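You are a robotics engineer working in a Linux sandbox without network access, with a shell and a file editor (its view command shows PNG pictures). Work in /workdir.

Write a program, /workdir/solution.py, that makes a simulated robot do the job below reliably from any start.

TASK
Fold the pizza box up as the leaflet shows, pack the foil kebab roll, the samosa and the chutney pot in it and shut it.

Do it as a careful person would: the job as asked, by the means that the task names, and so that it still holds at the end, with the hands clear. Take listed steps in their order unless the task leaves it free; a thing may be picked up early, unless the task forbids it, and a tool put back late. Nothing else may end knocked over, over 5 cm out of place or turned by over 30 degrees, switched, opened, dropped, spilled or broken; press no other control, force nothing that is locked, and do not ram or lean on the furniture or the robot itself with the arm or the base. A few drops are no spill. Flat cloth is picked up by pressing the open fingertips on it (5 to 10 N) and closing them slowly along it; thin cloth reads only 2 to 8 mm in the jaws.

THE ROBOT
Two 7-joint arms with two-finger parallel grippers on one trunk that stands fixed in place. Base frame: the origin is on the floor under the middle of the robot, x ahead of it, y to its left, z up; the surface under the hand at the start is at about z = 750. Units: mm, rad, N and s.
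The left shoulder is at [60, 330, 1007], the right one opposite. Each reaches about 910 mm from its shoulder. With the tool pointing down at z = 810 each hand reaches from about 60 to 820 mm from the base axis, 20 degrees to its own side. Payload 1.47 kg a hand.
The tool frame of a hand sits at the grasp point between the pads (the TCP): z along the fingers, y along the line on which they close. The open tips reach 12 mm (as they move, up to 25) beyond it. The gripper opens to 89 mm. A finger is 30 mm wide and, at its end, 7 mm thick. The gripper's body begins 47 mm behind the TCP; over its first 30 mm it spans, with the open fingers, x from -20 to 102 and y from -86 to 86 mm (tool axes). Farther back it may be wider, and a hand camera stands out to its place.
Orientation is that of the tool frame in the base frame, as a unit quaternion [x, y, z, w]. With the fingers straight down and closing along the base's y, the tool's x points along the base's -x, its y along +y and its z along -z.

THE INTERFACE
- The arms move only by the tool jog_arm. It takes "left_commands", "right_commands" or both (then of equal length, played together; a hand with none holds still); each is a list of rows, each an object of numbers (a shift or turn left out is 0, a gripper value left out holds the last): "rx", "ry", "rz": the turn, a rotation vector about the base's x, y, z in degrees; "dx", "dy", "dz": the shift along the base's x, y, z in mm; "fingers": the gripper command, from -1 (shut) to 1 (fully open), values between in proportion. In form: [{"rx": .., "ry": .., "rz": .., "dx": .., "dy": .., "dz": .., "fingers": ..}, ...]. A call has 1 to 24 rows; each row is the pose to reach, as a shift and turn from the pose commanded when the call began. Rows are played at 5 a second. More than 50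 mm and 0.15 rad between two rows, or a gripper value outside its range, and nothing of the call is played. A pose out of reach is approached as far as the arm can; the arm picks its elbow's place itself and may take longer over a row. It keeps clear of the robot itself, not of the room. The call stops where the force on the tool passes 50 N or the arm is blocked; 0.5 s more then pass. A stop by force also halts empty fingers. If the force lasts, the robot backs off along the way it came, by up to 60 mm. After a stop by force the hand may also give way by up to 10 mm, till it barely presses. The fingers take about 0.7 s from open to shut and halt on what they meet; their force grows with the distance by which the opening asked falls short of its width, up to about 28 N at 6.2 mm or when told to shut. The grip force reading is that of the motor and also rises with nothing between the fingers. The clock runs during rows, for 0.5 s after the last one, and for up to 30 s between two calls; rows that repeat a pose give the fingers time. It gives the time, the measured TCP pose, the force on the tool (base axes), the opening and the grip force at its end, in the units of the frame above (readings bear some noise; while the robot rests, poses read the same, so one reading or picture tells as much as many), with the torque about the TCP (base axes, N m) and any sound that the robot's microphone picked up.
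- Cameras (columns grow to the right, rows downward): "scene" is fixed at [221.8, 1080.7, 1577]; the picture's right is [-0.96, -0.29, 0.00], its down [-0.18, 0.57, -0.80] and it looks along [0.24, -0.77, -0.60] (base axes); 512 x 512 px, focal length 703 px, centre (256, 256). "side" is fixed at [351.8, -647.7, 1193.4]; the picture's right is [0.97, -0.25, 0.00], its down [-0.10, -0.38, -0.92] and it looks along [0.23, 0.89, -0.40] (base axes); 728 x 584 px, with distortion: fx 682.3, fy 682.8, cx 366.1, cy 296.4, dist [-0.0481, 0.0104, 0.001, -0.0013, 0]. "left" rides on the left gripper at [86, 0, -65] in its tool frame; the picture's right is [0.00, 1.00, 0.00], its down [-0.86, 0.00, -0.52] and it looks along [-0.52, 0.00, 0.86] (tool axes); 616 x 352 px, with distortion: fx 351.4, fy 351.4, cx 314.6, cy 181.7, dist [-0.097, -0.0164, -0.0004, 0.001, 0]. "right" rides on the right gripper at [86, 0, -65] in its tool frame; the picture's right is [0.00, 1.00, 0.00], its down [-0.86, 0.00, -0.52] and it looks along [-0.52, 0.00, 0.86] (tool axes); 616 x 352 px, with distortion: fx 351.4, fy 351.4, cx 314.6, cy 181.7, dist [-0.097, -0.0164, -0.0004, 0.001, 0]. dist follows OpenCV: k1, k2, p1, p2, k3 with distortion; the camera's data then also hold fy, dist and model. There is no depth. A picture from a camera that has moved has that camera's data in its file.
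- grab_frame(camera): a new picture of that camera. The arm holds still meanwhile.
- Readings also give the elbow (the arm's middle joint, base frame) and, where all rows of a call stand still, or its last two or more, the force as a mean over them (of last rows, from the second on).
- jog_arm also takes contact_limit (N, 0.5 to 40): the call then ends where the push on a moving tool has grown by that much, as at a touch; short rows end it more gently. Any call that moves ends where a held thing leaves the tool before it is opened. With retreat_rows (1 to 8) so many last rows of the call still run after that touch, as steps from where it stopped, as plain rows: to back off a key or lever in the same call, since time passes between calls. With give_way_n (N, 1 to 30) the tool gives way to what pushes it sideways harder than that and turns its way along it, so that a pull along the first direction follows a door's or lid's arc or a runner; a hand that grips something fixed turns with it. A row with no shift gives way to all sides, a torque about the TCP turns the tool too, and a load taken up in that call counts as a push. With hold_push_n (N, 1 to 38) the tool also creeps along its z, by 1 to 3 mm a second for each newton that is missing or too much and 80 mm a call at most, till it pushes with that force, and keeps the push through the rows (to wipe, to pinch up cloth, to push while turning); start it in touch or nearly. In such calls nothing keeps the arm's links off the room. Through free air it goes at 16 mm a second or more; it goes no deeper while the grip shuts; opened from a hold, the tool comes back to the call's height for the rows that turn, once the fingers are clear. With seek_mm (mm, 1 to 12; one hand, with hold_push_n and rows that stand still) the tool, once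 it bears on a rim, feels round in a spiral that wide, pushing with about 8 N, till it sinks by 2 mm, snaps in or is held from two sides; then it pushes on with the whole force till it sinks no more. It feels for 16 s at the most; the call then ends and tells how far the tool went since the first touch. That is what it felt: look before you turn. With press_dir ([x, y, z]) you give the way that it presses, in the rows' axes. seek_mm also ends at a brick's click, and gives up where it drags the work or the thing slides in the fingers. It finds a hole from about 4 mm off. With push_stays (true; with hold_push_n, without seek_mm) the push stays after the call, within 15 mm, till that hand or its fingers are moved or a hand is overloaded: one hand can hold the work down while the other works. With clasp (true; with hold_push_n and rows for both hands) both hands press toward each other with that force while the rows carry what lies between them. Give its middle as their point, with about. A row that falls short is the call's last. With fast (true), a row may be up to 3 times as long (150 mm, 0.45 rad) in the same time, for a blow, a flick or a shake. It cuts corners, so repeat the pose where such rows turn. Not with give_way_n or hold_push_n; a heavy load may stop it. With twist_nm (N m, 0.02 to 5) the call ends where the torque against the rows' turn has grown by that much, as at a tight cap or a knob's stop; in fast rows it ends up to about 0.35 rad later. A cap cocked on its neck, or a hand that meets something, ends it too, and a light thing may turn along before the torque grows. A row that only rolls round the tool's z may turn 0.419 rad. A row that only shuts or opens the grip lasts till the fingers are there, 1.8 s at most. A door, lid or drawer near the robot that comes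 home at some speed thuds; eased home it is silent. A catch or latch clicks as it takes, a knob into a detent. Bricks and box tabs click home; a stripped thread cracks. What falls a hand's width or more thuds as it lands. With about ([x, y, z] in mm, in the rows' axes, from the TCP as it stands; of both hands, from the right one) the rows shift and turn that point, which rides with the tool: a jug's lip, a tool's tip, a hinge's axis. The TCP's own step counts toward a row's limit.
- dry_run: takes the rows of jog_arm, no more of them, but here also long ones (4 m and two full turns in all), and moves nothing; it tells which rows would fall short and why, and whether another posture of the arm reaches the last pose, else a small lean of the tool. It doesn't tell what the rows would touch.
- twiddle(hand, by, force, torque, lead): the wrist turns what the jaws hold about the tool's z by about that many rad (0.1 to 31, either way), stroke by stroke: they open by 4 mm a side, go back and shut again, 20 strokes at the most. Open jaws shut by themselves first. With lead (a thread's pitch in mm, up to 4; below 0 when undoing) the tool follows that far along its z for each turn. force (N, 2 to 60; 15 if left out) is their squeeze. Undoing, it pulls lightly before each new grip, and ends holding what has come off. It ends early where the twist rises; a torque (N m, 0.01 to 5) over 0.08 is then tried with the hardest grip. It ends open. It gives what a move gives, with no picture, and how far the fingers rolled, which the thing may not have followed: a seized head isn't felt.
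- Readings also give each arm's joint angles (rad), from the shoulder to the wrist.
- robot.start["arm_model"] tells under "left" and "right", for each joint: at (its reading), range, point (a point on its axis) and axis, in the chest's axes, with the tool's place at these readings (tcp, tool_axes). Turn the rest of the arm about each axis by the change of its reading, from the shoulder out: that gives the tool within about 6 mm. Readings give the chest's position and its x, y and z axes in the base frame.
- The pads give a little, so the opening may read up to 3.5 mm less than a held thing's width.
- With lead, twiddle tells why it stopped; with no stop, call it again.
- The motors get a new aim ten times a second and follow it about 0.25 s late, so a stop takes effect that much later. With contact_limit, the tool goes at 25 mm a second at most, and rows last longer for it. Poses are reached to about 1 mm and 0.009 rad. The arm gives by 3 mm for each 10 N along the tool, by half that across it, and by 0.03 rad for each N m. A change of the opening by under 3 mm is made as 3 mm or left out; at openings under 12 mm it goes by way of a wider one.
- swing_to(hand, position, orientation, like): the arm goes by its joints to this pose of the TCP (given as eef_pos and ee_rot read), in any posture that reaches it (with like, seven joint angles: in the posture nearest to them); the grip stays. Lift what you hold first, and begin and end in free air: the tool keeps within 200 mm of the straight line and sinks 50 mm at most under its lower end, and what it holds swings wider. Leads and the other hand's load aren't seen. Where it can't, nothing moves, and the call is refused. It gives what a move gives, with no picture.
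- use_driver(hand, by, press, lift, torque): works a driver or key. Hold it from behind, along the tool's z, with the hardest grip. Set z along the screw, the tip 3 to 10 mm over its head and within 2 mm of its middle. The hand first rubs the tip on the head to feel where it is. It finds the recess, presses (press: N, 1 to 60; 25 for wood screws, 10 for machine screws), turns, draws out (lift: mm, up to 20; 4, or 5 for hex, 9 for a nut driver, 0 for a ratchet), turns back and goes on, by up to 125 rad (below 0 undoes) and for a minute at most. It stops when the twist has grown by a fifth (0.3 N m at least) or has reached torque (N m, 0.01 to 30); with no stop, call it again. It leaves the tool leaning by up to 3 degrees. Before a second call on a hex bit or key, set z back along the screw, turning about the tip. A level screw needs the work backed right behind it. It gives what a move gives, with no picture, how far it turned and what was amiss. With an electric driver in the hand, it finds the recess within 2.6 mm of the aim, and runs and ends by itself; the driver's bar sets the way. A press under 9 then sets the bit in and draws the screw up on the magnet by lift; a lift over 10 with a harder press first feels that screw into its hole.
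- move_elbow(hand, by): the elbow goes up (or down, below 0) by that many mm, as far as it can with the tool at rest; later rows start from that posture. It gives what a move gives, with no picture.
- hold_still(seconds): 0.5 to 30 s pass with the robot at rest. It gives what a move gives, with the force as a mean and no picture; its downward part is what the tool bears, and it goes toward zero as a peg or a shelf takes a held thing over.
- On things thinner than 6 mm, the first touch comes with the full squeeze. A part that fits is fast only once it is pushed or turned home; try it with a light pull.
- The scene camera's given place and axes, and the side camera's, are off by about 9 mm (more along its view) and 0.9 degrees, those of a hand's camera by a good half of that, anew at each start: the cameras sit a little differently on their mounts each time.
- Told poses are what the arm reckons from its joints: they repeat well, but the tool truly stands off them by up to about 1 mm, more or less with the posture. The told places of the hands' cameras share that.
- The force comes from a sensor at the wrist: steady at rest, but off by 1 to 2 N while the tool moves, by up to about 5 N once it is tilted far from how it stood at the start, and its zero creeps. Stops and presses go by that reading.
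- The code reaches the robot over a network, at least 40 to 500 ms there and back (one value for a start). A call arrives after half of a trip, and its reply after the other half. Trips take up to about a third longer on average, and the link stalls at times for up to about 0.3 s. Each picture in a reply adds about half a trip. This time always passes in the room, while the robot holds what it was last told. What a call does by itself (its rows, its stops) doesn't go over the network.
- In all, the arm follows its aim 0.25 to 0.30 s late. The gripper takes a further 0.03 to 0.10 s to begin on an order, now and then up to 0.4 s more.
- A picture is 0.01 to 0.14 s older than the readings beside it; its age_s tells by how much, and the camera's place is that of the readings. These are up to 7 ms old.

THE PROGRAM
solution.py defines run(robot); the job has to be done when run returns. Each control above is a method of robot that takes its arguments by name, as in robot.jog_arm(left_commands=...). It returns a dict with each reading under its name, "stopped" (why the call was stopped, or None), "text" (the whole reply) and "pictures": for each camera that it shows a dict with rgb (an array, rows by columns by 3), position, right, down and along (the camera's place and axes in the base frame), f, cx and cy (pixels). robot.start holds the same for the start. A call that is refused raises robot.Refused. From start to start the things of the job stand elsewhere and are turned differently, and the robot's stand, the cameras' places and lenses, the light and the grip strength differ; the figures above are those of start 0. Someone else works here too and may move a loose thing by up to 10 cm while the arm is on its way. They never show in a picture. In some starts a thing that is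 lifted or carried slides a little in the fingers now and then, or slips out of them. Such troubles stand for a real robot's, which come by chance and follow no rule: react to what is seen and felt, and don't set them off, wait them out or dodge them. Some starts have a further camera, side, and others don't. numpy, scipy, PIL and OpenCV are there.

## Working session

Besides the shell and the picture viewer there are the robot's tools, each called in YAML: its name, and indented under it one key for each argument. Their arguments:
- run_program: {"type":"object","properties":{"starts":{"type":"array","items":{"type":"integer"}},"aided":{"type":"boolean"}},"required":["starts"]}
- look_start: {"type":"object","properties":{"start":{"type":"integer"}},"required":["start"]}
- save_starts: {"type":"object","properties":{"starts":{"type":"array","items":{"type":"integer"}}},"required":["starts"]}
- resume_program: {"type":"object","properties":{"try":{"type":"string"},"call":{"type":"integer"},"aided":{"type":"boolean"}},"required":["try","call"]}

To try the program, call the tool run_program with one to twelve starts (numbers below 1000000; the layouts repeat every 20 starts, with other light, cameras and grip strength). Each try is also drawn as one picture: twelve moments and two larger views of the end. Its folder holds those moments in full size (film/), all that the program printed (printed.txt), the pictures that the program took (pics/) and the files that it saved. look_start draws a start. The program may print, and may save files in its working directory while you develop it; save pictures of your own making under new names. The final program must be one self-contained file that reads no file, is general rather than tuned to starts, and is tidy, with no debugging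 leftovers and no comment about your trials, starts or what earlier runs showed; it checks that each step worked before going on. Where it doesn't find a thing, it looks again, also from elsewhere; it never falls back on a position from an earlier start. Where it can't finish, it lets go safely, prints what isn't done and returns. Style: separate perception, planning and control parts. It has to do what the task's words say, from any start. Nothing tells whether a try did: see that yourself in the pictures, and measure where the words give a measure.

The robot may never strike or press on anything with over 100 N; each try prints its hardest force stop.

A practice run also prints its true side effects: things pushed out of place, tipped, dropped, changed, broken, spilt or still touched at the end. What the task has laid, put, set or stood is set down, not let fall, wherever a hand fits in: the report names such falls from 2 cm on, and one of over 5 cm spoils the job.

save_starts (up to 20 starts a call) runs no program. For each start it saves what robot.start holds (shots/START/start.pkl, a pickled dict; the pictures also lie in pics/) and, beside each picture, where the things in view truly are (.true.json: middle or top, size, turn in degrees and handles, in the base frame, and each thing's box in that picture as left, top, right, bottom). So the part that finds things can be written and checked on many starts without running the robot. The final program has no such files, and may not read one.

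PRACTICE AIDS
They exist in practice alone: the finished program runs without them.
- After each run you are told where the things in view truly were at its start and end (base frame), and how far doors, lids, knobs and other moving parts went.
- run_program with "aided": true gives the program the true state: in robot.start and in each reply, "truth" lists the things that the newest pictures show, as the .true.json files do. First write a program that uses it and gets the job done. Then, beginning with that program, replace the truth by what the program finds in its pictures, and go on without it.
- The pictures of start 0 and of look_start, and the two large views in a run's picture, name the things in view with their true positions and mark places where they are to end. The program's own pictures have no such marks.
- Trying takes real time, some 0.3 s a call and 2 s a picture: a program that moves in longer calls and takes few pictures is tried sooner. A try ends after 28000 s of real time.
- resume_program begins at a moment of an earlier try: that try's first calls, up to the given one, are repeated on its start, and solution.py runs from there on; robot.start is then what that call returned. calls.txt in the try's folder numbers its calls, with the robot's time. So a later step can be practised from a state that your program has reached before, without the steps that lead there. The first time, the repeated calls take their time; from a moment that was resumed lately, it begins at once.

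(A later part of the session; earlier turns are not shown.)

resume_program:
  try: "078_start40"
  call: 620
  aided: true

```text
start 40: the program ran to its end; ended at 1309 s after 147 calls; force stops 0; side effects: kebab roll was dropped, not set down; samosa was dropped, not set down; foil kebab roll was let fall 7 cm into its place; samosa was let fall 6 cm into its place; picture: runs/110_start40/film.png
truly, at the start (base frame, mm): pizza box middle [503.0, 51.0, 751.0], turned 15.0 degrees; foil kebab roll middle [725.0, 146.0, 764.0], turned -95.0 degrees; pizza box inside top [503.0, 52.0, 753.0], turned 15.0 degrees; samosa middle [682.0, 258.0, 764.0], turned 103.0 degrees; chutney pot middle [718.0, -86.0, 764.0], turned -30.0 degrees; pizza box lid middle [441.0, 284.0, 751.0], turned to 0.0 degrees (shut 90.0, open 0.0); pizza box right lid wing middle [544.0, 315.0, 751.0], turned to 0.0 degrees (shut 90.0, open 0.0); pizza box lid flap middle [411.0, 393.0, 751.0], turned to 0.0 degrees (shut 90.0, open 0.0); pizza box left lid wing middle [336.0, 259.0, 751.0], turned to 0.0 degrees (shut 90.0, open 0.0); pizza box back wall middle [471.0, 170.0, 751.0], turned to -0.0 degrees (shut 90.0, open 0.0); toothpick holder middle [429.0, -161.0, 764.0], turned -46.0 degrees; holder cap middle [405.0, -184.0, 764.0], turned -49.0 degrees; pizza box right back ear middle [585.0, 200.0, 751.0], turned to 0.0 degrees (shut 90.0, open 0.0); pizza box left back ear middle [357.0, 138.0, 751.0], turned to 0.0 degrees (shut 90.0, open 0.0); pizza box left front ear middle [421.0, -98.0, 751.0], turned to -0.0 degrees (shut 90.0, open 0.0); pizza box inner wall middle [551.0, -126.0, 751.0], turned to -0.0 degrees (shut 90.0, open 0.0)
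truly, at the end (base frame, mm): pizza box middle [496.0, 60.0, 751.0], turned 24.0 degrees; foil kebab roll middle [524.0, 89.0, 767.0], turned -62.0 degrees; pizza box inside top [496.0, 62.0, 753.0], turned 24.0 degrees; samosa middle [534.0, 139.0, 775.0], turned -75.0 degrees; chutney pot middle [718.0, -86.0, 764.0], turned -30.0 degrees; pizza box lid flap middle [374.0, 332.0, 871.0], turned to 98.5 degrees (shut 90.0, open 0.0); pizza box left lid wing middle [312.0, 223.0, 829.0], turned to 46.3 degrees (shut 90.0, open 0.0); pizza box lid middle [403.0, 268.0, 814.0], turned to -1.2 degrees (shut 90.0, open 0.0); pizza box right lid wing middle [497.0, 306.0, 829.0], turned to 49.2 degrees (shut 90.0, open 0.0); holder cap middle [405.0, -184.0, 764.0], turned -49.0 degrees; jug lid middle [632.0, -402.0, 970.0], turned 28.0 degrees; curry plate middle [446.0, -317.0, 764.0], turned -50.0 degrees; toothpick holder middle [429.0, -161.0, 764.0], turned -46.0 degrees; pizza box left back ear middle [400.0, 122.0, 778.0], turned to 85.8 degrees (shut 90.0, open 0.0); pizza box back wall middle [447.0, 170.0, 763.0], turned to 26.2 degrees (shut 90.0, open 0.0); pizza box right back ear middle [514.0, 174.0, 778.0], turned to 84.2 degrees (shut 90.0, open 0.0)
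truly, parts that move: pizza box lid turns from 90 (shut) to 0 (open) degrees: 0 at the start, -1.2 to 1.3 on the way, -1.2 at the end; pizza box right lid wing turns from 90 (shut) to 0 (open) degrees: 0 at the start, 0 to 97.8 on the way, 49.2 at the end; pizza box lid flap turns from 90 (shut) to 0 (open) degrees: 0 at the start, 0 to 170.1 on the way, 98.5 at the end; pizza box left lid wing turns from 90 (shut) to 0 (open) degrees: 0 at the start, 0 to 95.1 on the way, 46.3 at the end; pizza box back wall turns from 90 (shut) to 0 (open) degrees: -0 at the start, -0.2 to 76.2 on the way, 26.2 at the end; pizza box right back ear turns from 90 (shut) to 0 (open) degrees: 0 at the start, -76 to 149.4 on the way, 84.2 at the end; pizza box left back ear turns from 90 (shut) to 0 (open) degrees: 0 at the start, -75.8 to 152.4 on the way, 85.8 at the end; pizza box left front ear turns from 90 (shut) to 0 (open) degrees: -0 at the start, -75.9 to 153.8 on the way, 89.6 at the end
Setback in the step 'pack the samosa': test drop
Setback in the step 'pack the samosa': the samosa was lost from sight
Setback in the step 'pack the samosa': stopped in row 3 (left hand): the force on the tool changed by as much as was asked; the commanded pose now lies on the row's line, as far along as the tool got
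Setback in the step 'pack the samosa': stopped in row 4 (right hand): the force on the tool changed by as much as was asked; the commanded pose now lies on the row's line, as far along as the tool got
Not done: pack the samosa
```

```bash
cd /workdir && cat runs/110_start40/log.txt | cut -c1-220 | tail -80
```

```text
  # 689 1176.2 swin l [ 309.8  229.5 1119.9] F[0.7 0.1 0.5] g0.0/15.7 [[496.0, 60.0, 751.0] 24.0 ls=90 rs=90 lfe=90 rfe=90 lbe=86 rbe=84 fw=90 wt=94 iw=86 bw=26 l=-1 lf=98 llw=46 rlw=49]
  # 690 1181.5 swin r [ 310.3 -190.  1120.1] F[-0.1  0.7 -0.2] g0.0/18.2 [[496.0, 60.0, 751.0] 24.0 ls=90 rs=90 lfe=90 rfe=90 lbe=86 rbe=84 fw=90 wt=94 iw=86 bw=26 l=-1 lf=98 llw=46 rlw=49]
  # 693 1185.3 swin l [ 640.1  199.4 1089.5] F[ 1.4 -0.1  0.3] g0.0/16.4 [[496.0, 60.0, 751.0] 24.0 ls=90 rs=90 lfe=90 rfe=90 lbe=86 rbe=84 fw=90 wt=94 iw=86 bw=26 l=-1 lf=98 llw=46 rlw=49]
  # 694 1189.8 swin r [ 640.6 -109.8 1089.6] F[-0.6  0.6 -0.2] g0.0/18.3 [[496.0, 60.0, 751.0] 24.0 ls=90 rs=90 lfe=90 rfe=90 lbe=86 rbe=84 fw=90 wt=94 iw=86 bw=26 l=-1 lf=98 llw=46 rlw=49]
  # 697 1192.6 swin l [ 519.8  331.3 1090.1] F[0.6 0.3 0.9] g0.0/15.9 [[496.0, 60.0, 751.0] 24.0 ls=90 rs=90 lfe=90 rfe=90 lbe=86 rbe=84 fw=90 wt=94 iw=86 bw=26 l=-1 lf=98 llw=46 rlw=49]
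  # 698 1194.8 swin r [ 520.2 -230.3 1090. ] F[ 0.   0.6 -0.2] g0.0/18.0 [[496.0, 60.0, 751.0] 24.0 ls=90 rs=90 lfe=90 rfe=90 lbe=86 rbe=84 fw=90 wt=94 iw=86 bw=26 l=-1 lf=98 llw=46 rlw=49]
FIT 21 q=0.96 err -0.2 -0.2 0.1 rlw=51/49.2 lf=124/98.5 llw=48/46.3 bw=26/26.4 l=-1/-1.2
FIT 21 q=0.96 err -0.2 -0.2 0.1 rlw=51/49.2 lf=124/98.5 llw=48/46.3 bw=26/26.4 l=-1/-1.2
FOOD 21 foil kebab roll s=0.43 [529.   86.5] 120 ([525.0, 89.0, 767.0], -64.0, 0)
FOOD 21 samosa s=0.42 [546.5 114. ] 4 ([547.0, 117.0, 776.0], -66.0, 106)
FOOD 21 chutney pot s=0.85 [719.  -88.5] 0 ([718.0, -86.0, 764.0], -30.0, 0)
  # 701 1200.9 swin r [ 329.9 -269.9 1079.2] F[-0.1  0.8  0. ] g0.0/17.8 [[496.0, 60.0, 751.0] 24.0 ls=90 rs=90 lfe=90 rfe=90 lbe=86 rbe=84 fw=90 wt=94 iw=86 bw=26 l=-1 lf=98 llw=46 rlw=49]
  # 702 1204.0 swin l [537.6 117.9 929.1] F[ 1.4 -0.3  0.6] g0.0/16.3 [[496.0, 60.0, 751.0] 24.0 ls=90 rs=90 lfe=90 rfe=90 lbe=86 rbe=84 fw=90 wt=94 iw=86 bw=26 l=-1 lf=98 llw=46 rlw=49]
FOOD 22 samosa s=0.80 [546.5 117. ] 115 ([547.0, 117.0, 776.0], -66.0, 106)
  # 704 1205.5 jog_ l [543.  121.2 924.2] F[1.2 0.1 0.6] g0.0/15.9 [[496.0, 60.0, 751.0] 24.0 ls=90 rs=90 lfe=90 rfe=90 lbe=86 rbe=84 fw=90 wt=94 iw=86 bw=26 l=-1 lf=98 llw=46 rlw=49]
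  # 705 1208.5 jog_ l [541.9 121.2 866.1] F[0.7 0.4 0.3] g0.0/15.9 [[496.0, 60.0, 751.0] 24.0 ls=90 rs=90 lfe=90 rfe=90 lbe=86 rbe=84 fw=90 wt=94 iw=86 bw=26 l=-1 lf=98 llw=46 rlw=49]
  # 706 1211.7 jog_ l [542.3 121.7 834.8] F[1.1 0.  1. ] g0.0/15.9 [[496.0, 60.0, 751.0] 24.0 ls=90 rs=90 lfe=90 rfe=90 lbe=86 rbe=84 fw=90 wt=94 iw=86 bw=26 l=-1 lf=98 llw=46 rlw=49]
  # 707 1212.6 jog_ l [542.4 121.5 832.6] F[1.  0.1 0.3] g0.0/16.3 [[496.0, 60.0, 751.0] 24.0 ls=90 rs=90 lfe=90 rfe=90 lbe=86 rbe=84 fw=90 wt=94 iw=86 bw=26 l=-1 lf=98 llw=46 rlw=49]
  # 708 1213.5 jog_ l [542.6 121.7 831.7] F[0.9 0.2 0.8] g0.0/15.9 [[496.0, 60.0, 751.0] 24.0 ls=90 rs=90 lfe=90 rfe=90 lbe=86 rbe=84 fw=90 wt=94 iw=86 bw=26 l=-1 lf=98 llw=46 rlw=49]
  # 709 1214.3 jog_ l [542.7 121.5 829.4] F[1.1 0.3 0.4] g0.0/16.0 [[496.0, 60.0, 751.0] 24.0 ls=90 rs=90 lfe=90 rfe=90 lbe=86 rbe=84 fw=90 wt=94 iw=86 bw=26 l=-1 lf=98 llw=46 rlw=49]
  # 710 1215.2 jog_ l [542.7 121.5 828.4] F[1.2 0.2 0.6] g0.0/16.3 [[496.0, 60.0, 751.0] 24.0 ls=90 rs=90 lfe=90 rfe=90 lbe=86 rbe=84 fw=90 wt=94 iw=86 bw=26 l=-1 lf=98 llw=46 rlw=49]
  # 711 1216.1 jog_ l [542.4 121.5 827.5] F[1.  0.1 0.3] g0.0/16.2 [[496.0, 60.0, 751.0] 24.0 ls=90 rs=90 lfe=90 rfe=90 lbe=86 rbe=84 fw=90 wt=94 iw=86 bw=26 l=-1 lf=98 llw=46 rlw=49]
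  # 712 1217.0 jog_ l [542.6 121.4 825.2] F[0.8 0.2 0.6] g0.0/16.0 [[496.0, 60.0, 751.0] 24.0 ls=90 rs=90 lfe=90 rfe=90 lbe=86 rbe=84 fw=90 wt=94 iw=86 bw=26 l=-1 lf=98 llw=46 rlw=49]
  # 713 1217.8 jog_ l [542.9 121.4 824.7] F[ 1.2 -0.2  1.3] g0.0/16.0 [[496.0, 60.0, 751.0] 24.0 ls=90 rs=90 lfe=90 rfe=90 lbe=86 rbe=84 fw=90 wt=94 iw=86 bw=26 l=-1 lf=98 llw=46 rlw=49]
  # 714 1218.7 jog_ l [543.2 121.4 824. ] F[0.8 0.2 3.2] g0.0/16.4 [[496.0, 60.0, 751.0] 24.0 ls=90 rs=90 lfe=90 rfe=90 lbe=86 rbe=84 fw=90 wt=94 iw=86 bw=26 l=-1 lf=98 llw=46 rlw=49]
  # 715 1219.6 jog_ l [542.8 121.4 823.3] F[0.5 0.9 5. ] g0.0/16.2 [[496.0, 60.0, 751.0] 24.0 ls=90 rs=90 lfe=90 rfe=90 lbe=86 rbe=84 fw=90 wt=94 iw=86 bw=26 l=-1 lf=98 llw=46 rlw=49]
  # 716 1220.6 jog_ l [540.1 125.4 823.3] F[ 1.  -0.7  3.2] g0.0/15.9 [[496.0, 60.0, 751.0] 24.0 ls=90 rs=90 lfe=90 rfe=90 lbe=86 rbe=84 fw=90 wt=94 iw=86 bw=26 l=-1 lf=98 llw=46 rlw=49]
  # 717 1221.7 jog_ l [537.9 130.  823.1] F[ 0.8 -1.6  3.7] g0.0/16.1 [[496.0, 60.0, 751.0] 24.0 ls=90 rs=90 lfe=90 rfe=90 lbe=86 rbe=84 fw=90 wt=94 iw=86 bw=26 l=-1 lf=98 llw=46 rlw=49]
  # 718 1222.8 jog_ l [534.2 134.9 822.6] F[ 0.9 -1.8  5.1] g0.0/16.6 [[496.0, 60.0, 751.0] 24.0 ls=90 rs=90 lfe=90 rfe=90 lbe=86 rbe=84 fw=90 wt=94 iw=86 bw=26 l=-1 lf=98 llw=46 rlw=49]
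  # 719 1223.9 jog_ l [531.5 140.7 822.9] F[ 0.7 -1.4  3.7] g0.0/16.5 [[496.0, 60.0, 751.0] 24.0 ls=90 rs=90 lfe=90 rfe=90 lbe=86 rbe=84 fw=90 wt=94 iw=86 bw=26 l=-1 lf=98 llw=46 rlw=49]
  # 720 1224.9 jog_ l [528.7 145.8 822.4] F[ 0.7 -1.8  4.4] g0.0/16.2 [[496.0, 60.0, 751.0] 24.0 ls=90 rs=90 lfe=90 rfe=90 lbe=86 rbe=84 fw=90 wt=94 iw=86 bw=26 l=-1 lf=98 llw=46 rlw=49]
  # 721 1226.0 jog_ l [525.7 150.9 822.2] F[ 0.9 -1.4  3.9] g0.0/17.8 [[496.0, 60.0, 751.0] 24.0 ls=90 rs=90 lfe=90 rfe=90 lbe=86 rbe=84 fw=90 wt=94 iw=86 bw=26 l=-1 lf=98 llw=46 rlw=49]
  # 722 1227.7 jog_ l [524.5 151.6 861.2] F[1.1 0.1 0.4] g0.0/16.0 [[496.0, 60.0, 751.0] 24.0 ls=90 rs=90 lfe=90 rfe=90 lbe=86 rbe=84 fw=90 wt=94 iw=86 bw=26 l=-1 lf=98 llw=46 rlw=49]
  # 723 1228.7 jog_ l [537.5 118.7 929.2] F[1.4 0.4 0.4] g0.0/16.4 [[496.0, 60.0, 751.0] 24.0 ls=90 rs=90 lfe=90 rfe=90 lbe=86 rbe=84 fw=90 wt=94 iw=86 bw=26 l=-1 lf=98 llw=46 rlw=49]
FOOD 23 samosa s=0.80 [534.  138.8] 101 ([534.0, 139.0, 775.0], -75.0, 110)
  # 725 1230.9 jog_ l [536.8 117.9 939.4] F[1.2 0.2 0.5] g0.0/16.7 [[496.0, 60.0, 751.0] 24.0 ls=90 rs=90 lfe=90 rfe=90 lbe=86 rbe=84 fw=90 wt=94 iw=86 bw=26 l=-1 lf=98 llw=46 rlw=49]
  # 726 1233.3 swin l [538.2 134.3 921.2] F[0.7 0.2 0.6] g0.0/16.0 [[496.0, 60.0, 751.0] 24.0 ls=90 rs=90 lfe=90 rfe=90 lbe=86 rbe=84 fw=90 wt=94 iw=86 bw=26 l=-1 lf=98 llw=46 rlw=49]
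FOOD 24 samosa s=0.77 [536.7 140. ] 99 ([534.0, 139.0, 775.0], -75.0, 110)
  # 728 1235.5 jog_ l [536.3 135.9 829.7] F[0.6 0.2 0.8] g70.7/0.0 [[496.0, 60.0, 751.0] 24.0 ls=90 rs=90 lfe=90 rfe=90 lbe=86 rbe=84 fw=90 wt=94 iw=86 bw=26 l=-1 lf=98 llw=46 rlw=49]
FOOD 25 samosa s=0.64 [546.2 137.6] 40 ([534.0, 139.0, 775.0], -75.0, 110)
  # 730 1237.4 jog_ l [537.3 144.2 829.7] F[ 1.  -0.2  1. ] g70.7/0.1 [[496.0, 60.0, 751.0] 24.0 ls=90 rs=90 lfe=90 rfe=90 lbe=86 rbe=84 fw=90 wt=94 iw=86 bw=26 l=-1 lf=98 llw=46 rlw=49]
  # 731 1238.6 jog_ l [537.8 143.8 823.4] F[0.9 0.5 1.2] g70.7/0.6 [[496.0, 60.0, 751.0] 24.0 ls=90 rs=90 lfe=90 rfe=90 lbe=86 rbe=84 fw=90 wt=94 iw=86 bw=26 l=-1 lf=98 llw=46 rlw=49] stopped in row 3 (left hand): the fo
SETBACK stopped in row 3 (left hand): the force on the tool changed by as much as was asked; the commanded pose now lies on the row's line, as far along as the tool got line [2197, 2212, 1980, 2017, 1656, 1216, 1213, 119
  # 732 1239.7 jog_ l [537.8 143.8 823.4] F[0.7 0.4 0.8] g84.7/0.0 [[496.0, 60.0, 751.0] 24.0 ls=90 rs=90 lfe=90 rfe=90 lbe=86 rbe=84 fw=90 wt=94 iw=86 bw=26 l=-1 lf=98 llw=46 rlw=49]
  # 733 1241.0 jog_ l [538.2 144.2 939.7] F[ 1.3 -0.2  0.7] g84.7/0.0 [[496.0, 60.0, 751.0] 24.0 ls=90 rs=90 lfe=90 rfe=90 lbe=86 rbe=84 fw=90 wt=94 iw=86 bw=26 l=-1 lf=98 llw=46 rlw=49]
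  # 734 1245.1 swin l [ 330.   329.9 1079.9] F[1.2 0.1 0.8] g84.7/0.1 [[496.0, 60.0, 751.0] 24.0 ls=90 rs=90 lfe=90 rfe=90 lbe=86 rbe=84 fw=90 wt=94 iw=86 bw=26 l=-1 lf=98 llw=46 rlw=49]
  # 735 1246.6 jog_ l [ 330.2  329.9 1079.9] F[1.  0.2 0.9] g0.0/18.1 r [ 330.1 -269.9 1079.7] F[-0.4  0.4 -0.5] g0.0/18.1 [[496.0, 60.0, 751.0] 24.0 ls=90 rs=90 lfe=90 rfe=90 lbe=86 rbe=84 fw=90 wt=94 iw=86 bw=26 l=-1 l
  # 736 1249.2 swin l [ 309.9  230.5 1119.4] F[0.8 0.5 0.8] g0.0/18.2 [[496.0, 60.0, 751.0] 24.0 ls=90 rs=90 lfe=90 rfe=90 lbe=86 rbe=84 fw=90 wt=94 iw=86 bw=26 l=-1 lf=98 llw=46 rlw=49]
  # 737 1254.4 swin r [ 310.7 -189.8 1120.3] F[ 0.   0.2 -0.2] g0.0/18.7 [[496.0, 60.0, 751.0] 24.0 ls=90 rs=90 lfe=90 rfe=90 lbe=86 rbe=84 fw=90 wt=94 iw=86 bw=26 l=-1 lf=98 llw=46 rlw=49]
  # 740 1258.2 swin l [ 640.3  199.6 1090.1] F[1.2 0.1 0.6] g0.0/18.3 [[496.0, 60.0, 751.0] 24.0 ls=90 rs=90 lfe=90 rfe=90 lbe=86 rbe=84 fw=90 wt=94 iw=86 bw=26 l=-1 lf=98 llw=46 rlw=49]
  # 741 1262.7 swin r [ 640.3 -109.6 1089.8] F[-0.6  0.2  0.1] g0.0/18.6 [[496.0, 60.0, 751.0] 24.0 ls=90 rs=90 lfe=90 rfe=90 lbe=86 rbe=84 fw=90 wt=94 iw=86 bw=26 l=-1 lf=98 llw=46 rlw=49]
  # 744 1265.5 swin l [ 519.7  329.8 1090.3] F[1.2 0.6 0.5] g0.0/18.5 [[496.0, 60.0, 751.0] 24.0 ls=90 rs=90 lfe=90 rfe=90 lbe=86 rbe=84 fw=90 wt=94 iw=86 bw=26 l=-1 lf=98 llw=46 rlw=49]
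  # 745 1267.7 swin r [ 520.7 -230.3 1090.1] F[0.1 0.4 0.1] g0.0/18.0 [[496.0, 60.0, 751.0] 24.0 ls=90 rs=90 lfe=90 rfe=90 lbe=86 rbe=84 fw=90 wt=94 iw=86 bw=26 l=-1 lf=98 llw=46 rlw=49]
FIT 31 q=0.97 err -0.1 0.3 0.1 rlw=51/49.2 lf=124/98.5 llw=48/46.3 bw=25/26.3 l=-1/-1.2
FIT 31 q=0.97 err -0.1 0.3 0.1 rlw=51/49.2 lf=125/98.5 llw=48/46.3 bw=25/26.3 l=-1/-1.2
FOOD 31 foil kebab roll s=0.42 [524.   86.5] 120 ([524.0, 89.0, 767.0], -62.0, 0)
FOOD 31 samosa s=0.40 [536.5 136.5] 109 ([534.0, 139.0, 775.0], -75.0, 110)
FOOD 31 chutney pot s=0.85 [719. -86.] 0 ([718.0, -86.0, 764.0], -30.0, 0)
  # 748 1273.1 swin l [ 329.8  330.3 1079.1] F[0.9 0.  0.9] g0.0/18.2 [[496.0, 60.0, 751.0] 24.0 ls=90 rs=90 lfe=90 rfe=90 lbe=86 rbe=84 fw=90 wt=94 iw=86 bw=26 l=-1 lf=98 llw=46 rlw=49]
  # 749 1278.2 swin r [534.4 139.7 924.7] F[-0.4  0.   0.3] g0.0/18.5 [[496.0, 60.0, 751.0] 24.0 ls=90 rs=90 lfe=90 rfe=90 lbe=86 rbe=84 fw=90 wt=94 iw=86 bw=26 l=-1 lf=98 llw=46 rlw=49]
FOOD 32 samosa s=0.73 [539.2 139.7] 18 ([534.0, 139.0, 775.0], -75.0, 110)
  # 751 1280.0 jog_ r [534.1 139.  938.8] F[-0.3  0.8 -0.1] g0.0/18.2 [[496.0, 60.0, 751.0] 24.0 ls=90 rs=90 lfe=90 rfe=90 lbe=86 rbe=84 fw=90 wt=94 iw=86 bw=26 l=-1 lf=98 llw=46 rlw=49]
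  # 752 1284.4 swin r [ 329.8 -270.2 1079.3] F[0.2 0.4 0.2] g0.0/18.5 [[496.0, 60.0, 751.0] 24.0 ls=90 rs=90 lfe=90 rfe=90 lbe=86 rbe=84 fw=90 wt=94 iw=86 bw=26 l=-1 lf=98 llw=46 rlw=49]
  # 753 1287.4 swin l [537.2 146.7 922.6] F[0.7 0.  0.6] g0.0/17.8 [[496.0, 60.0, 751.0] 24.0 ls=90 rs=90 lfe=90 rfe=90 lbe=86 rbe=84 fw=90 wt=94 iw=86 bw=26 l=-1 lf=98 llw=46 rlw=49]
FOOD 33 samosa s=0.70 [528.3 132.3] 0 ([534.0, 139.0, 775.0], -75.0, 110)
  # 755 1289.9 jog_ l [537.5 145.8 939.1] F[0.6 0.1 0.8] g0.0/18.4 [[496.0, 60.0, 751.0] 24.0 ls=90 rs=90 lfe=90 rfe=90 lbe=86 rbe=84 fw=90 wt=94 iw=86 bw=26 l=-1 lf=98 llw=46 rlw=49]
  # 756 1292.1 swin l [ 329.7  329.6 1080.2] F[1.  0.  0.7] g0.0/18.1 [[496.0, 60.0, 751.0] 24.0 ls=90 rs=90 lfe=90 rfe=90 lbe=86 rbe=84 fw=90 wt=94 iw=86 bw=26 l=-1 lf=98 llw=46 rlw=49]
  # 757 1295.6 swin r [523.4 128.8 921.4] F[0.  0.5 0.2] g0.0/18.3 [[496.0, 60.0, 751.0] 24.0 ls=90 rs=90 lfe=90 rfe=90 lbe=86 rbe=84 fw=90 wt=94 iw=86 bw=26 l=-1 lf=98 llw=46 rlw=49]
FOOD 34 samosa s=0.76 [534.8 139.6] 106 ([534.0, 139.0, 775.0], -75.0, 110)
  # 759 1297.9 jog_ r [527.7 138.7 826.4] F[-0.2  0.4  0. ] g71.0/0.0 [[496.0, 60.0, 751.0] 24.0 ls=90 rs=90 lfe=90 rfe=90 lbe=86 rbe=84 fw=90 wt=94 iw=86 bw=26 l=-1 lf=98 llw=46 rlw=49]
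FOOD 35 samosa s=0.77 [535.7 129.9] 101 ([534.0, 139.0, 775.0], -75.0, 110)
  # 761 1299.8 jog_ r [524.8 129.  829.5] F[-0.1  0.4  0.2] g71.0/0.1 [[496.0, 60.0, 751.0] 24.0 ls=90 rs=90 lfe=90 rfe=90 lbe=86 rbe=84 fw=90 wt=94 iw=86 bw=26 l=-1 lf=98 llw=46 rlw=49]
FOOD 36 samosa s=0.74 [536.4 132.6] 101 ([534.0, 139.0, 775.0], -75.0, 110)
  # 763 1301.7 jog_ r [526.8 128.4 829.4] F[-0.1  0.8  0.6] g71.0/0.1 [[496.0, 60.0, 751.0] 24.0 ls=90 rs=90 lfe=90 rfe=90 lbe=86 rbe=84 fw=90 wt=94 iw=86 bw=26 l=-1 lf=98 llw=46 rlw=49]
  # 764 1303.2 jog_ r [527.1 129.4 820.5] F[-0.9  0.   1.5] g71.0/0.2 [[496.0, 60.0, 751.0] 24.0 ls=90 rs=90 lfe=90 rfe=90 lbe=86 rbe=84 fw=90 wt=94 iw=86 bw=26 l=-1 lf=98 llw=46 rlw=49] stopped in row 4 (right hand): th
SETBACK stopped in row 4 (right hand): the force on the tool changed by as much as was asked; the commanded pose now lies on the row's line, as far along as the tool got line [2197, 2212, 1980, 2017, 1656, 1216, 1213, 11
FAILED pack the samosa [[496.0, 60.0, 751.0] 24.0 ls=90 rs=90 lfe=90 rfe=90 lbe=86 rbe=84 fw=90 wt=94 iw=86 bw=26 l=-1 lf=98 llw=46 rlw=49]
  # 765 1304.2 jog_ r [527.1 129.5 819.5] F[-0.1  0.3  0.4] g85.1/0.0 [[496.0, 60.0, 751.0] 24.0 ls=90 rs=90 lfe=90 rfe=90 lbe=86 rbe=84 fw=90 wt=94 iw=86 bw=26 l=-1 lf=98 llw=46 rlw=49]
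  # 766 1305.7 jog_ r [527.3 128.7 940.1] F[0.2 0.2 0.6] g85.1/0.1 [[496.0, 60.0, 751.0] 24.0 ls=90 rs=90 lfe=90 rfe=90 lbe=86 rbe=84 fw=90 wt=94 iw=86 bw=26 l=-1 lf=98 llw=46 rlw=49]
  # 767 1308.8 swin r [ 329.8 -269.5 1079.5] F[-0.6  0.5  0.1] g85.1/0.1 [[496.0, 60.0, 751.0] 24.0 ls=90 rs=90 lfe=90 rfe=90 lbe=86 rbe=84 fw=90 wt=94 iw=86 bw=26 l=-1 lf=98 llw=46 rlw=49]
```

```bash
cd /workdir && cat src/55_skills.py
```

```text
class Finger:
    """A shut hand at work on the box, in a frame with x along its heading and z up from the table."""

    def __init__(self, rig, box, origin):
        self.rig, self.box, self.spot, self.hand = rig, box, origin, origin.hand
        self.origin, self.tool = origin.pose(box)
        self.frame = turn(UP, box.yaw + origin.heading)
        self.zero = np.zeros(3)

    @property
    def tip(self):
        return (self.rig.pose(self.hand)[0] - self.origin) @ self.frame

    @property
    def aim(self):
        return (self.rig.aim[self.hand][0] - self.origin) @ self.frame

    @property
    def force(self):
        return (self.rig.force(self.hand) - self.zero) @ self.frame

    def pose_at(self, point):
        return self.origin + self.frame @ point, self.tool

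    def go(self, *points, step=40):
        self.rig.move(self.hand, *map(self.pose_at, points), step=step)

    def lower(self, point):
        """Come down on a point from above, and take the force there for zero."""
        self.rig.lower(self.hand, self.pose_at(point))
        self.zero = self.rig.force(self.hand)

    def loading(self, force, angle):
        """The shift that brings the push on the end of a flap at this angle to the given force."""
        along = vec(cos(angle), 0, sin(angle))
        return -along * (force - self.force @ along) / 2.2 + Y * self.force[1] / 3

    def prise(self, end, radius, angles):
        """Lift a flat flap by friction on its end, so that it stays up a little, and get under it.

        Gives where the flap's end and the table were felt, less where they were expected.
        """
        self.go((end + 6, 0, -1), step=2)
        for _ in range(3):
            if self.force[2] > 2 or self.tip[2] < -1:
                break
            self.go(self.aim - 1.5 * UP)
        floor = self.tip[2] if self.force[2] > 2 else 0.7      # beyond the table's edge, none is felt
        light = self.aim + UP * (floor - self.tip[2] + max(0, self.force[2]) / 3.3 + 0.4)
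        self.go(light, (end - 3, 0, light[2]), step=2)
        for _ in range(4):
            if self.force[0] > 14:
                break
            shift = self.loading(18, 0)
            sink = 0.33 * (self.frame @ shift) @ self.rig.outward(self.hand)
            self.go(self.aim + shift + UP * (sink + (self.force[2] - 2) / 3), step=3)
        felt = self.tip[0]
        if abs(felt - end) > 7:
            raise Setback("the flap's end was not where it was seen")

        def push(angle):
            """The higher the flap's end, the less of a push it takes, and the sooner it snaps through."""
            return np.interp(angle, (12, 37), (22, 12))

        def arc_to(angle, force):
            now = np.degrees(np.arcsin(np.clip((self.tip[2] - floor) / radius, 0, 1)))
            unweight = UP * max(0, self.force[2]) / 3 * (now < 2)
            arc = radius * vec(cos(angle) - cos(now), 0, sin(angle) - sin(now))
            return self.aim + arc + self.loading(force, now) + unweight

        self.go(arc_to(5, push(5)), step=3.5)
        for _ in range(5):
            if not 4 < self.force[0] < push(5) - 1:
                break
            self.go(self.aim + 1.5 * self.loading(push(5) + 1, 5), step=2)
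        for angle in angles:
            self.go(arc_to(angle, push(angle)), step=3.5)
            if self.force[0] < 4 and angle < 25:
                raise Setback("the finger slipped off the flap's end")
            if self.force[0] < push(angle) / 2 and angle >= 25:
                break
        self.go(arc_to(17, 4), step=5)
        self.go((felt + 5, 0, self.tip[2]), (felt + 5, 0, floor + 1.5), (felt - 4, 0, floor + 1.5), step=6)
        return vec(felt - end, 0, floor)

    def reach_under(self, end):
        """Get under the end of a flap that has been lifted before."""
        self.go((end + 6, 0, 1.5), (end - 4, 0, 1.5), step=4)
        return np.zeros(3)

    def push_up(self, crease, length):
        """From under a flap's end, push it most of the way up; gives the force that this takes."""
        self.go(*(crease + vec(length * cos(a) + 1.5 * sin(a) - 4, 0, length * (sin(a) - sin(14)) + 1.5)
                  for a in (30, 45, 60)), step=5)
        return self.force[0]

    def push_over(self, crease, length, over, lean):
        """With the hand leaning back, fold a flap on to an angle, dwell there and ease it back."""
        hinge, radius = crease + UP * CARD / 2, length - 7
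        self.origin, self.tool = replace(self.spot, lean=lean).pose(self.box)

        def behind(angle):
            return hinge + turn(-Y, angle) @ vec(radius, 0, -CARD / 2)

        if over < 110:
            self.go(behind(over) - 3 * UP, step=9)
            self.go(behind(75) - 3 * UP, behind(45), behind(45) + 10 * X, step=7)
            return
        self.go(behind(90) - 3 * UP, *map(behind, (105, 120, 135)), step=9)
        for _ in range(14):
            arm = self.tip - hinge
            angle = bearing(arm[0], arm[2]) + 1.4
            if norm(self.force) > 24 or angle > over - 1:
                break
            along, _, onward = turn(-Y, angle).T
            outward = np.clip(self.force @ along / 3 + (radius - np.hypot(arm[0], arm[2])) / 2, -2, 2)
            ahead = np.clip(1.1 * (over - angle), 2, 5.5)
            self.go(self.aim + onward * ahead + along * outward + Y * self.force[1] / 3, step=3)
        self.rig.wait(2.5)
        self.go(*map(behind, (135, 120, 105)), step=8)
        self.go(behind(90), behind(75), step=2.5)
        self.go(crease + vec(18, 0, length + 15))

    def stand_front_up(self, crease):
        """From under the inner wall's end, raise the front wall and tip the inner wall over it."""
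        radius = FRONT_LENGTH - 6
        for angle in (16, 24, 33, 43, 55, 68, 82):
            if angle > 16:
                wanted = np.interp(angle, (20, 45, 70), (4.5, 3.5, 3))
                radius += np.clip(0.6 * (self.force[0] - wanted), -2, 3) * cos(angle)
            self.go(crease + vec(radius * cos(angle), 0, radius * sin(angle) - 13), step=6)
        self.go(*(crease + vec(-2 - 42 * sin(a), 0, 56 + 42 * cos(a)) for a in (30, 45, 60, 75)), step=6)
        if self.force[2] < 1.5:
            raise Setback("the front wall did not come up with the finger")


class WallRoller:
    """The right hand rolling the inner wall over the ears and working its tabs into their slots."""

    HAND = "right"

    def __init__(self, rig, box, zero):
        self.rig, self.box, self.zero = rig, box, zero

    def jaws(self, outer, inner, height, step=5, higher=0.0):
        """Put the fingertips' faces at two values of the box's y, at wish the inner one higher."""
        gap = np.hypot(inner - outer, higher)
        axes = turn(self.box.axes[:, 0], bearing(inner - outer, higher)) @ pointing_down(self.box.yaw)
        middle = self.box.at((0, (outer + inner) / 2, height + higher / 2))
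        self.rig.move(self.HAND, (tcp_for(middle, axes, gap), axes), step=step, gap=gap)

    def relax(self, down):
        """Give way to the forces on the shut jaws, but for a push down."""
        position, axes = self.rig.aim[self.HAND]
        give = (self.rig.force(self.HAND) - self.zero - down * UP) / (4, 4, 3)
        self.rig.play({self.HAND: [(position + give, axes)]}, 0)

    def rock(self, angles, finger, down):
        """Tilt the shut jaws, angle by angle, about the tip of the outer (-1) or inner (1) finger."""
        for angle in angles:
            position, axes = self.rig.aim[self.HAND]
            pivot = position + 25 * axes[:, 2] + finger * self.box.axes[:, 1] * self.rig.gap(self.HAND) / 2
            tilt = turn(self.box.axes[:, 0], angle)
            self.rig.play({self.HAND: [(pivot + tilt @ (position - pivot), tilt @ axes)]}, 0)
            self.relax(down)

    def roll_to(self, angle, outer):
        inner = -90 + 38 * sin(angle) - 1.5 * cos(angle)
        self.jaws(outer, inner, 56 + 38 * cos(angle) + 1.5 * sin(angle) - (6.4 if angle > 110 else 0))

    def straddle(self):
        """With one finger on the inner wall, open the other behind the front wall."""
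        self.jaws(-56.5, -56.5, 68, 40)
        self.jaws(-80, -56.5, 68, 40)
        self.jaws(-104, -54, 66, 40)
        self.roll_to(90, -104)
        self.roll_to(105, -102)

    def catch(self):
        """Straddle a wall that has been rolled before and has sprung back, and push it upright."""
        self.jaws(-146, -66, HOVER - 50, 40)
        self.jaws(-146, -66, 36, 12)
        self.jaws(-99, -25, 36)
        if norm(self.rig.force(self.HAND) - self.zero) > 9:
            raise Setback("the front wall would not come upright")
        self.jaws(-99, -27, 42, higher=24)
        self.jaws(-99, -54, 46, higher=17)
        self.jaws(-99, -54, 44)

    def roll(self):
        """Close the jaws on both walls, bearing the inner one down."""
        for angle, outer in ((120, -99), (135, -98.5), (150, -98), (165, -98), (175, -98)):
            self.roll_to(angle, outer)
        self.rig.set_gap(self.HAND, 0)
        if not 5 < self.rig.gap(self.HAND) < 27:
            raise Setback("the inner wall did not roll over")

    def latch(self):
        """Rock the tabs over the base and back until both have clicked home."""
        clicks = self.rig.clicks
        for _ in range(3):
            self.relax(2)
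        for _ in range(3):
            self.rock((4, 4, 4, -4, -4, -4), -1, 2)
            self.rig.wait(2)
            self.rock((-4, -4, -4, 4, 4, 4), 1, 6)
            if self.rig.clicks >= clicks + 2:
                break

    def press_home(self):
        """Let go and press the wall's top down with a finger; gives the height at which it ends."""
        self.rig.set_gap(self.HAND, 25)
        self.rig.shift(self.HAND, 50 * UP)
        self.rig.set_gap(self.HAND, 0)
        finger = Finger(self.rig, self.box, Spot(self.HAND, (0, -90, 0), 0))
        finger.lower((0, 0, 62))
        for _ in range(8):
            finger.go(finger.aim - 3.5 * UP)
            if finger.force[2] > 29:
                break
        height = finger.tip[2]
        finger.go((0, 0, 70), step=10)
        return height


class FoodHandler:
    """One hand taking a food up with a light squeeze, carrying it and setting it down."""

    FIRM, EMPTY = 2.0, 0.4      # the squeezes above which a hold is firm, and under which there is none
    BEAR = 3.5                  # the push on a food's top with which it is slid

    def __init__(self, rig, hand, kind):
        self.rig, self.hand, self.kind = rig, hand, kind
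        self.holds = list(kind.holds)

    def tighten(self):
        """Close the jaws until the hold is firm, but no farther than the food bears."""
        while self.holds and self.rig.squeeze(self.hand) < self.FIRM:
            self.rig.set_gap(self.hand, self.holds.pop(0))
        if self.rig.squeeze(self.hand) < self.EMPTY:
            self.rig.laden = False
            raise Setback(f"the {self.kind.name} is not in the fingers")

    def pick(self, take):
        rig, hand, wide = self.rig, self.hand, self.kind.wide
        rig.move(hand, take.pose(wide, back=55), gap=wide)
        rig.move(hand, take.pose(wide, back=5), step=6, contact_limit=4)
        rig.move(hand, take.pose(self.kind.grip), gap=self.kind.grip + 10)
        rig.set_gap(hand, self.holds.pop(0))
        self.tighten()
        rig.laden = True
        self.carry(take, 12, back=3, step=6)

    def carry(self, grip, lift, back=0.0, **options):
        """Move with the food, taking a firmer hold wherever it shifts in the fingers."""
        for _ in range(5):
            try:
                self.rig.move(self.hand, grip.pose(self.kind.grip, lift, back), **options)
                return self.tighten()
            except Slip:
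                self.rig.wait(0.5)
                self.tighten()
        raise Setback(f"the {self.kind.name} keeps slipping")

    def carry_along(self, grips, height):
        """Carry the food over the places of these grips."""
        for grip in grips:
            back = 0 if grip is grips[-1] else 15
            self.carry(grip, height + back * grip.axes[2, 2], back, step=25)

    def set_down(self, put):
        """Lower the food until it bears, let go and draw the hand out."""
        rig, hand = self.rig, self.hand
        self.carry(put, 16, step=12, contact_limit=4)
        zero = rig.force(hand)
        rig.laden = False
        for lift in np.arange(13.5, -2, -2.5):
            rig.move(hand, put.pose(self.kind.grip, lift))
            if (rig.force(hand) - zero)[2] > 1.8:
                break
        rig.set_gap(hand, self.kind.width + 12)
        rig.move(hand, put.pose(self.kind.grip, lift, back=40), step=12)
        rig.move(hand, put.hover(self.kind.grip))

    def slide(self, press, shift):
        """Slide the food with the shut fingertips on its top; one that stands on edge tips over flat."""
        rig, hand = self.rig, self.hand
        rig.lower(hand, press.pose(0, self.kind.width + 6))
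        zero = rig.force(hand)

        def lack():
            return self.BEAR - (rig.force(hand) - zero)[2]

        for _ in np.arange(FOOD_HEIGHT - 18, self.kind.width, 1.5):
            if lack() < 1:
                break
            rig.shift(hand, -1.5 * UP)
        count = int(norm(shift) / 7) + 1
        for _ in range(count):
            rig.shift(hand, shift / count - UP * np.clip(lack() / 3.3, -1.5, 1), step=4)
            if norm(rig.force(hand) - zero) > 2 * self.BEAR:
                break
        rig.shift(hand, 40 * UP, step=10)
```

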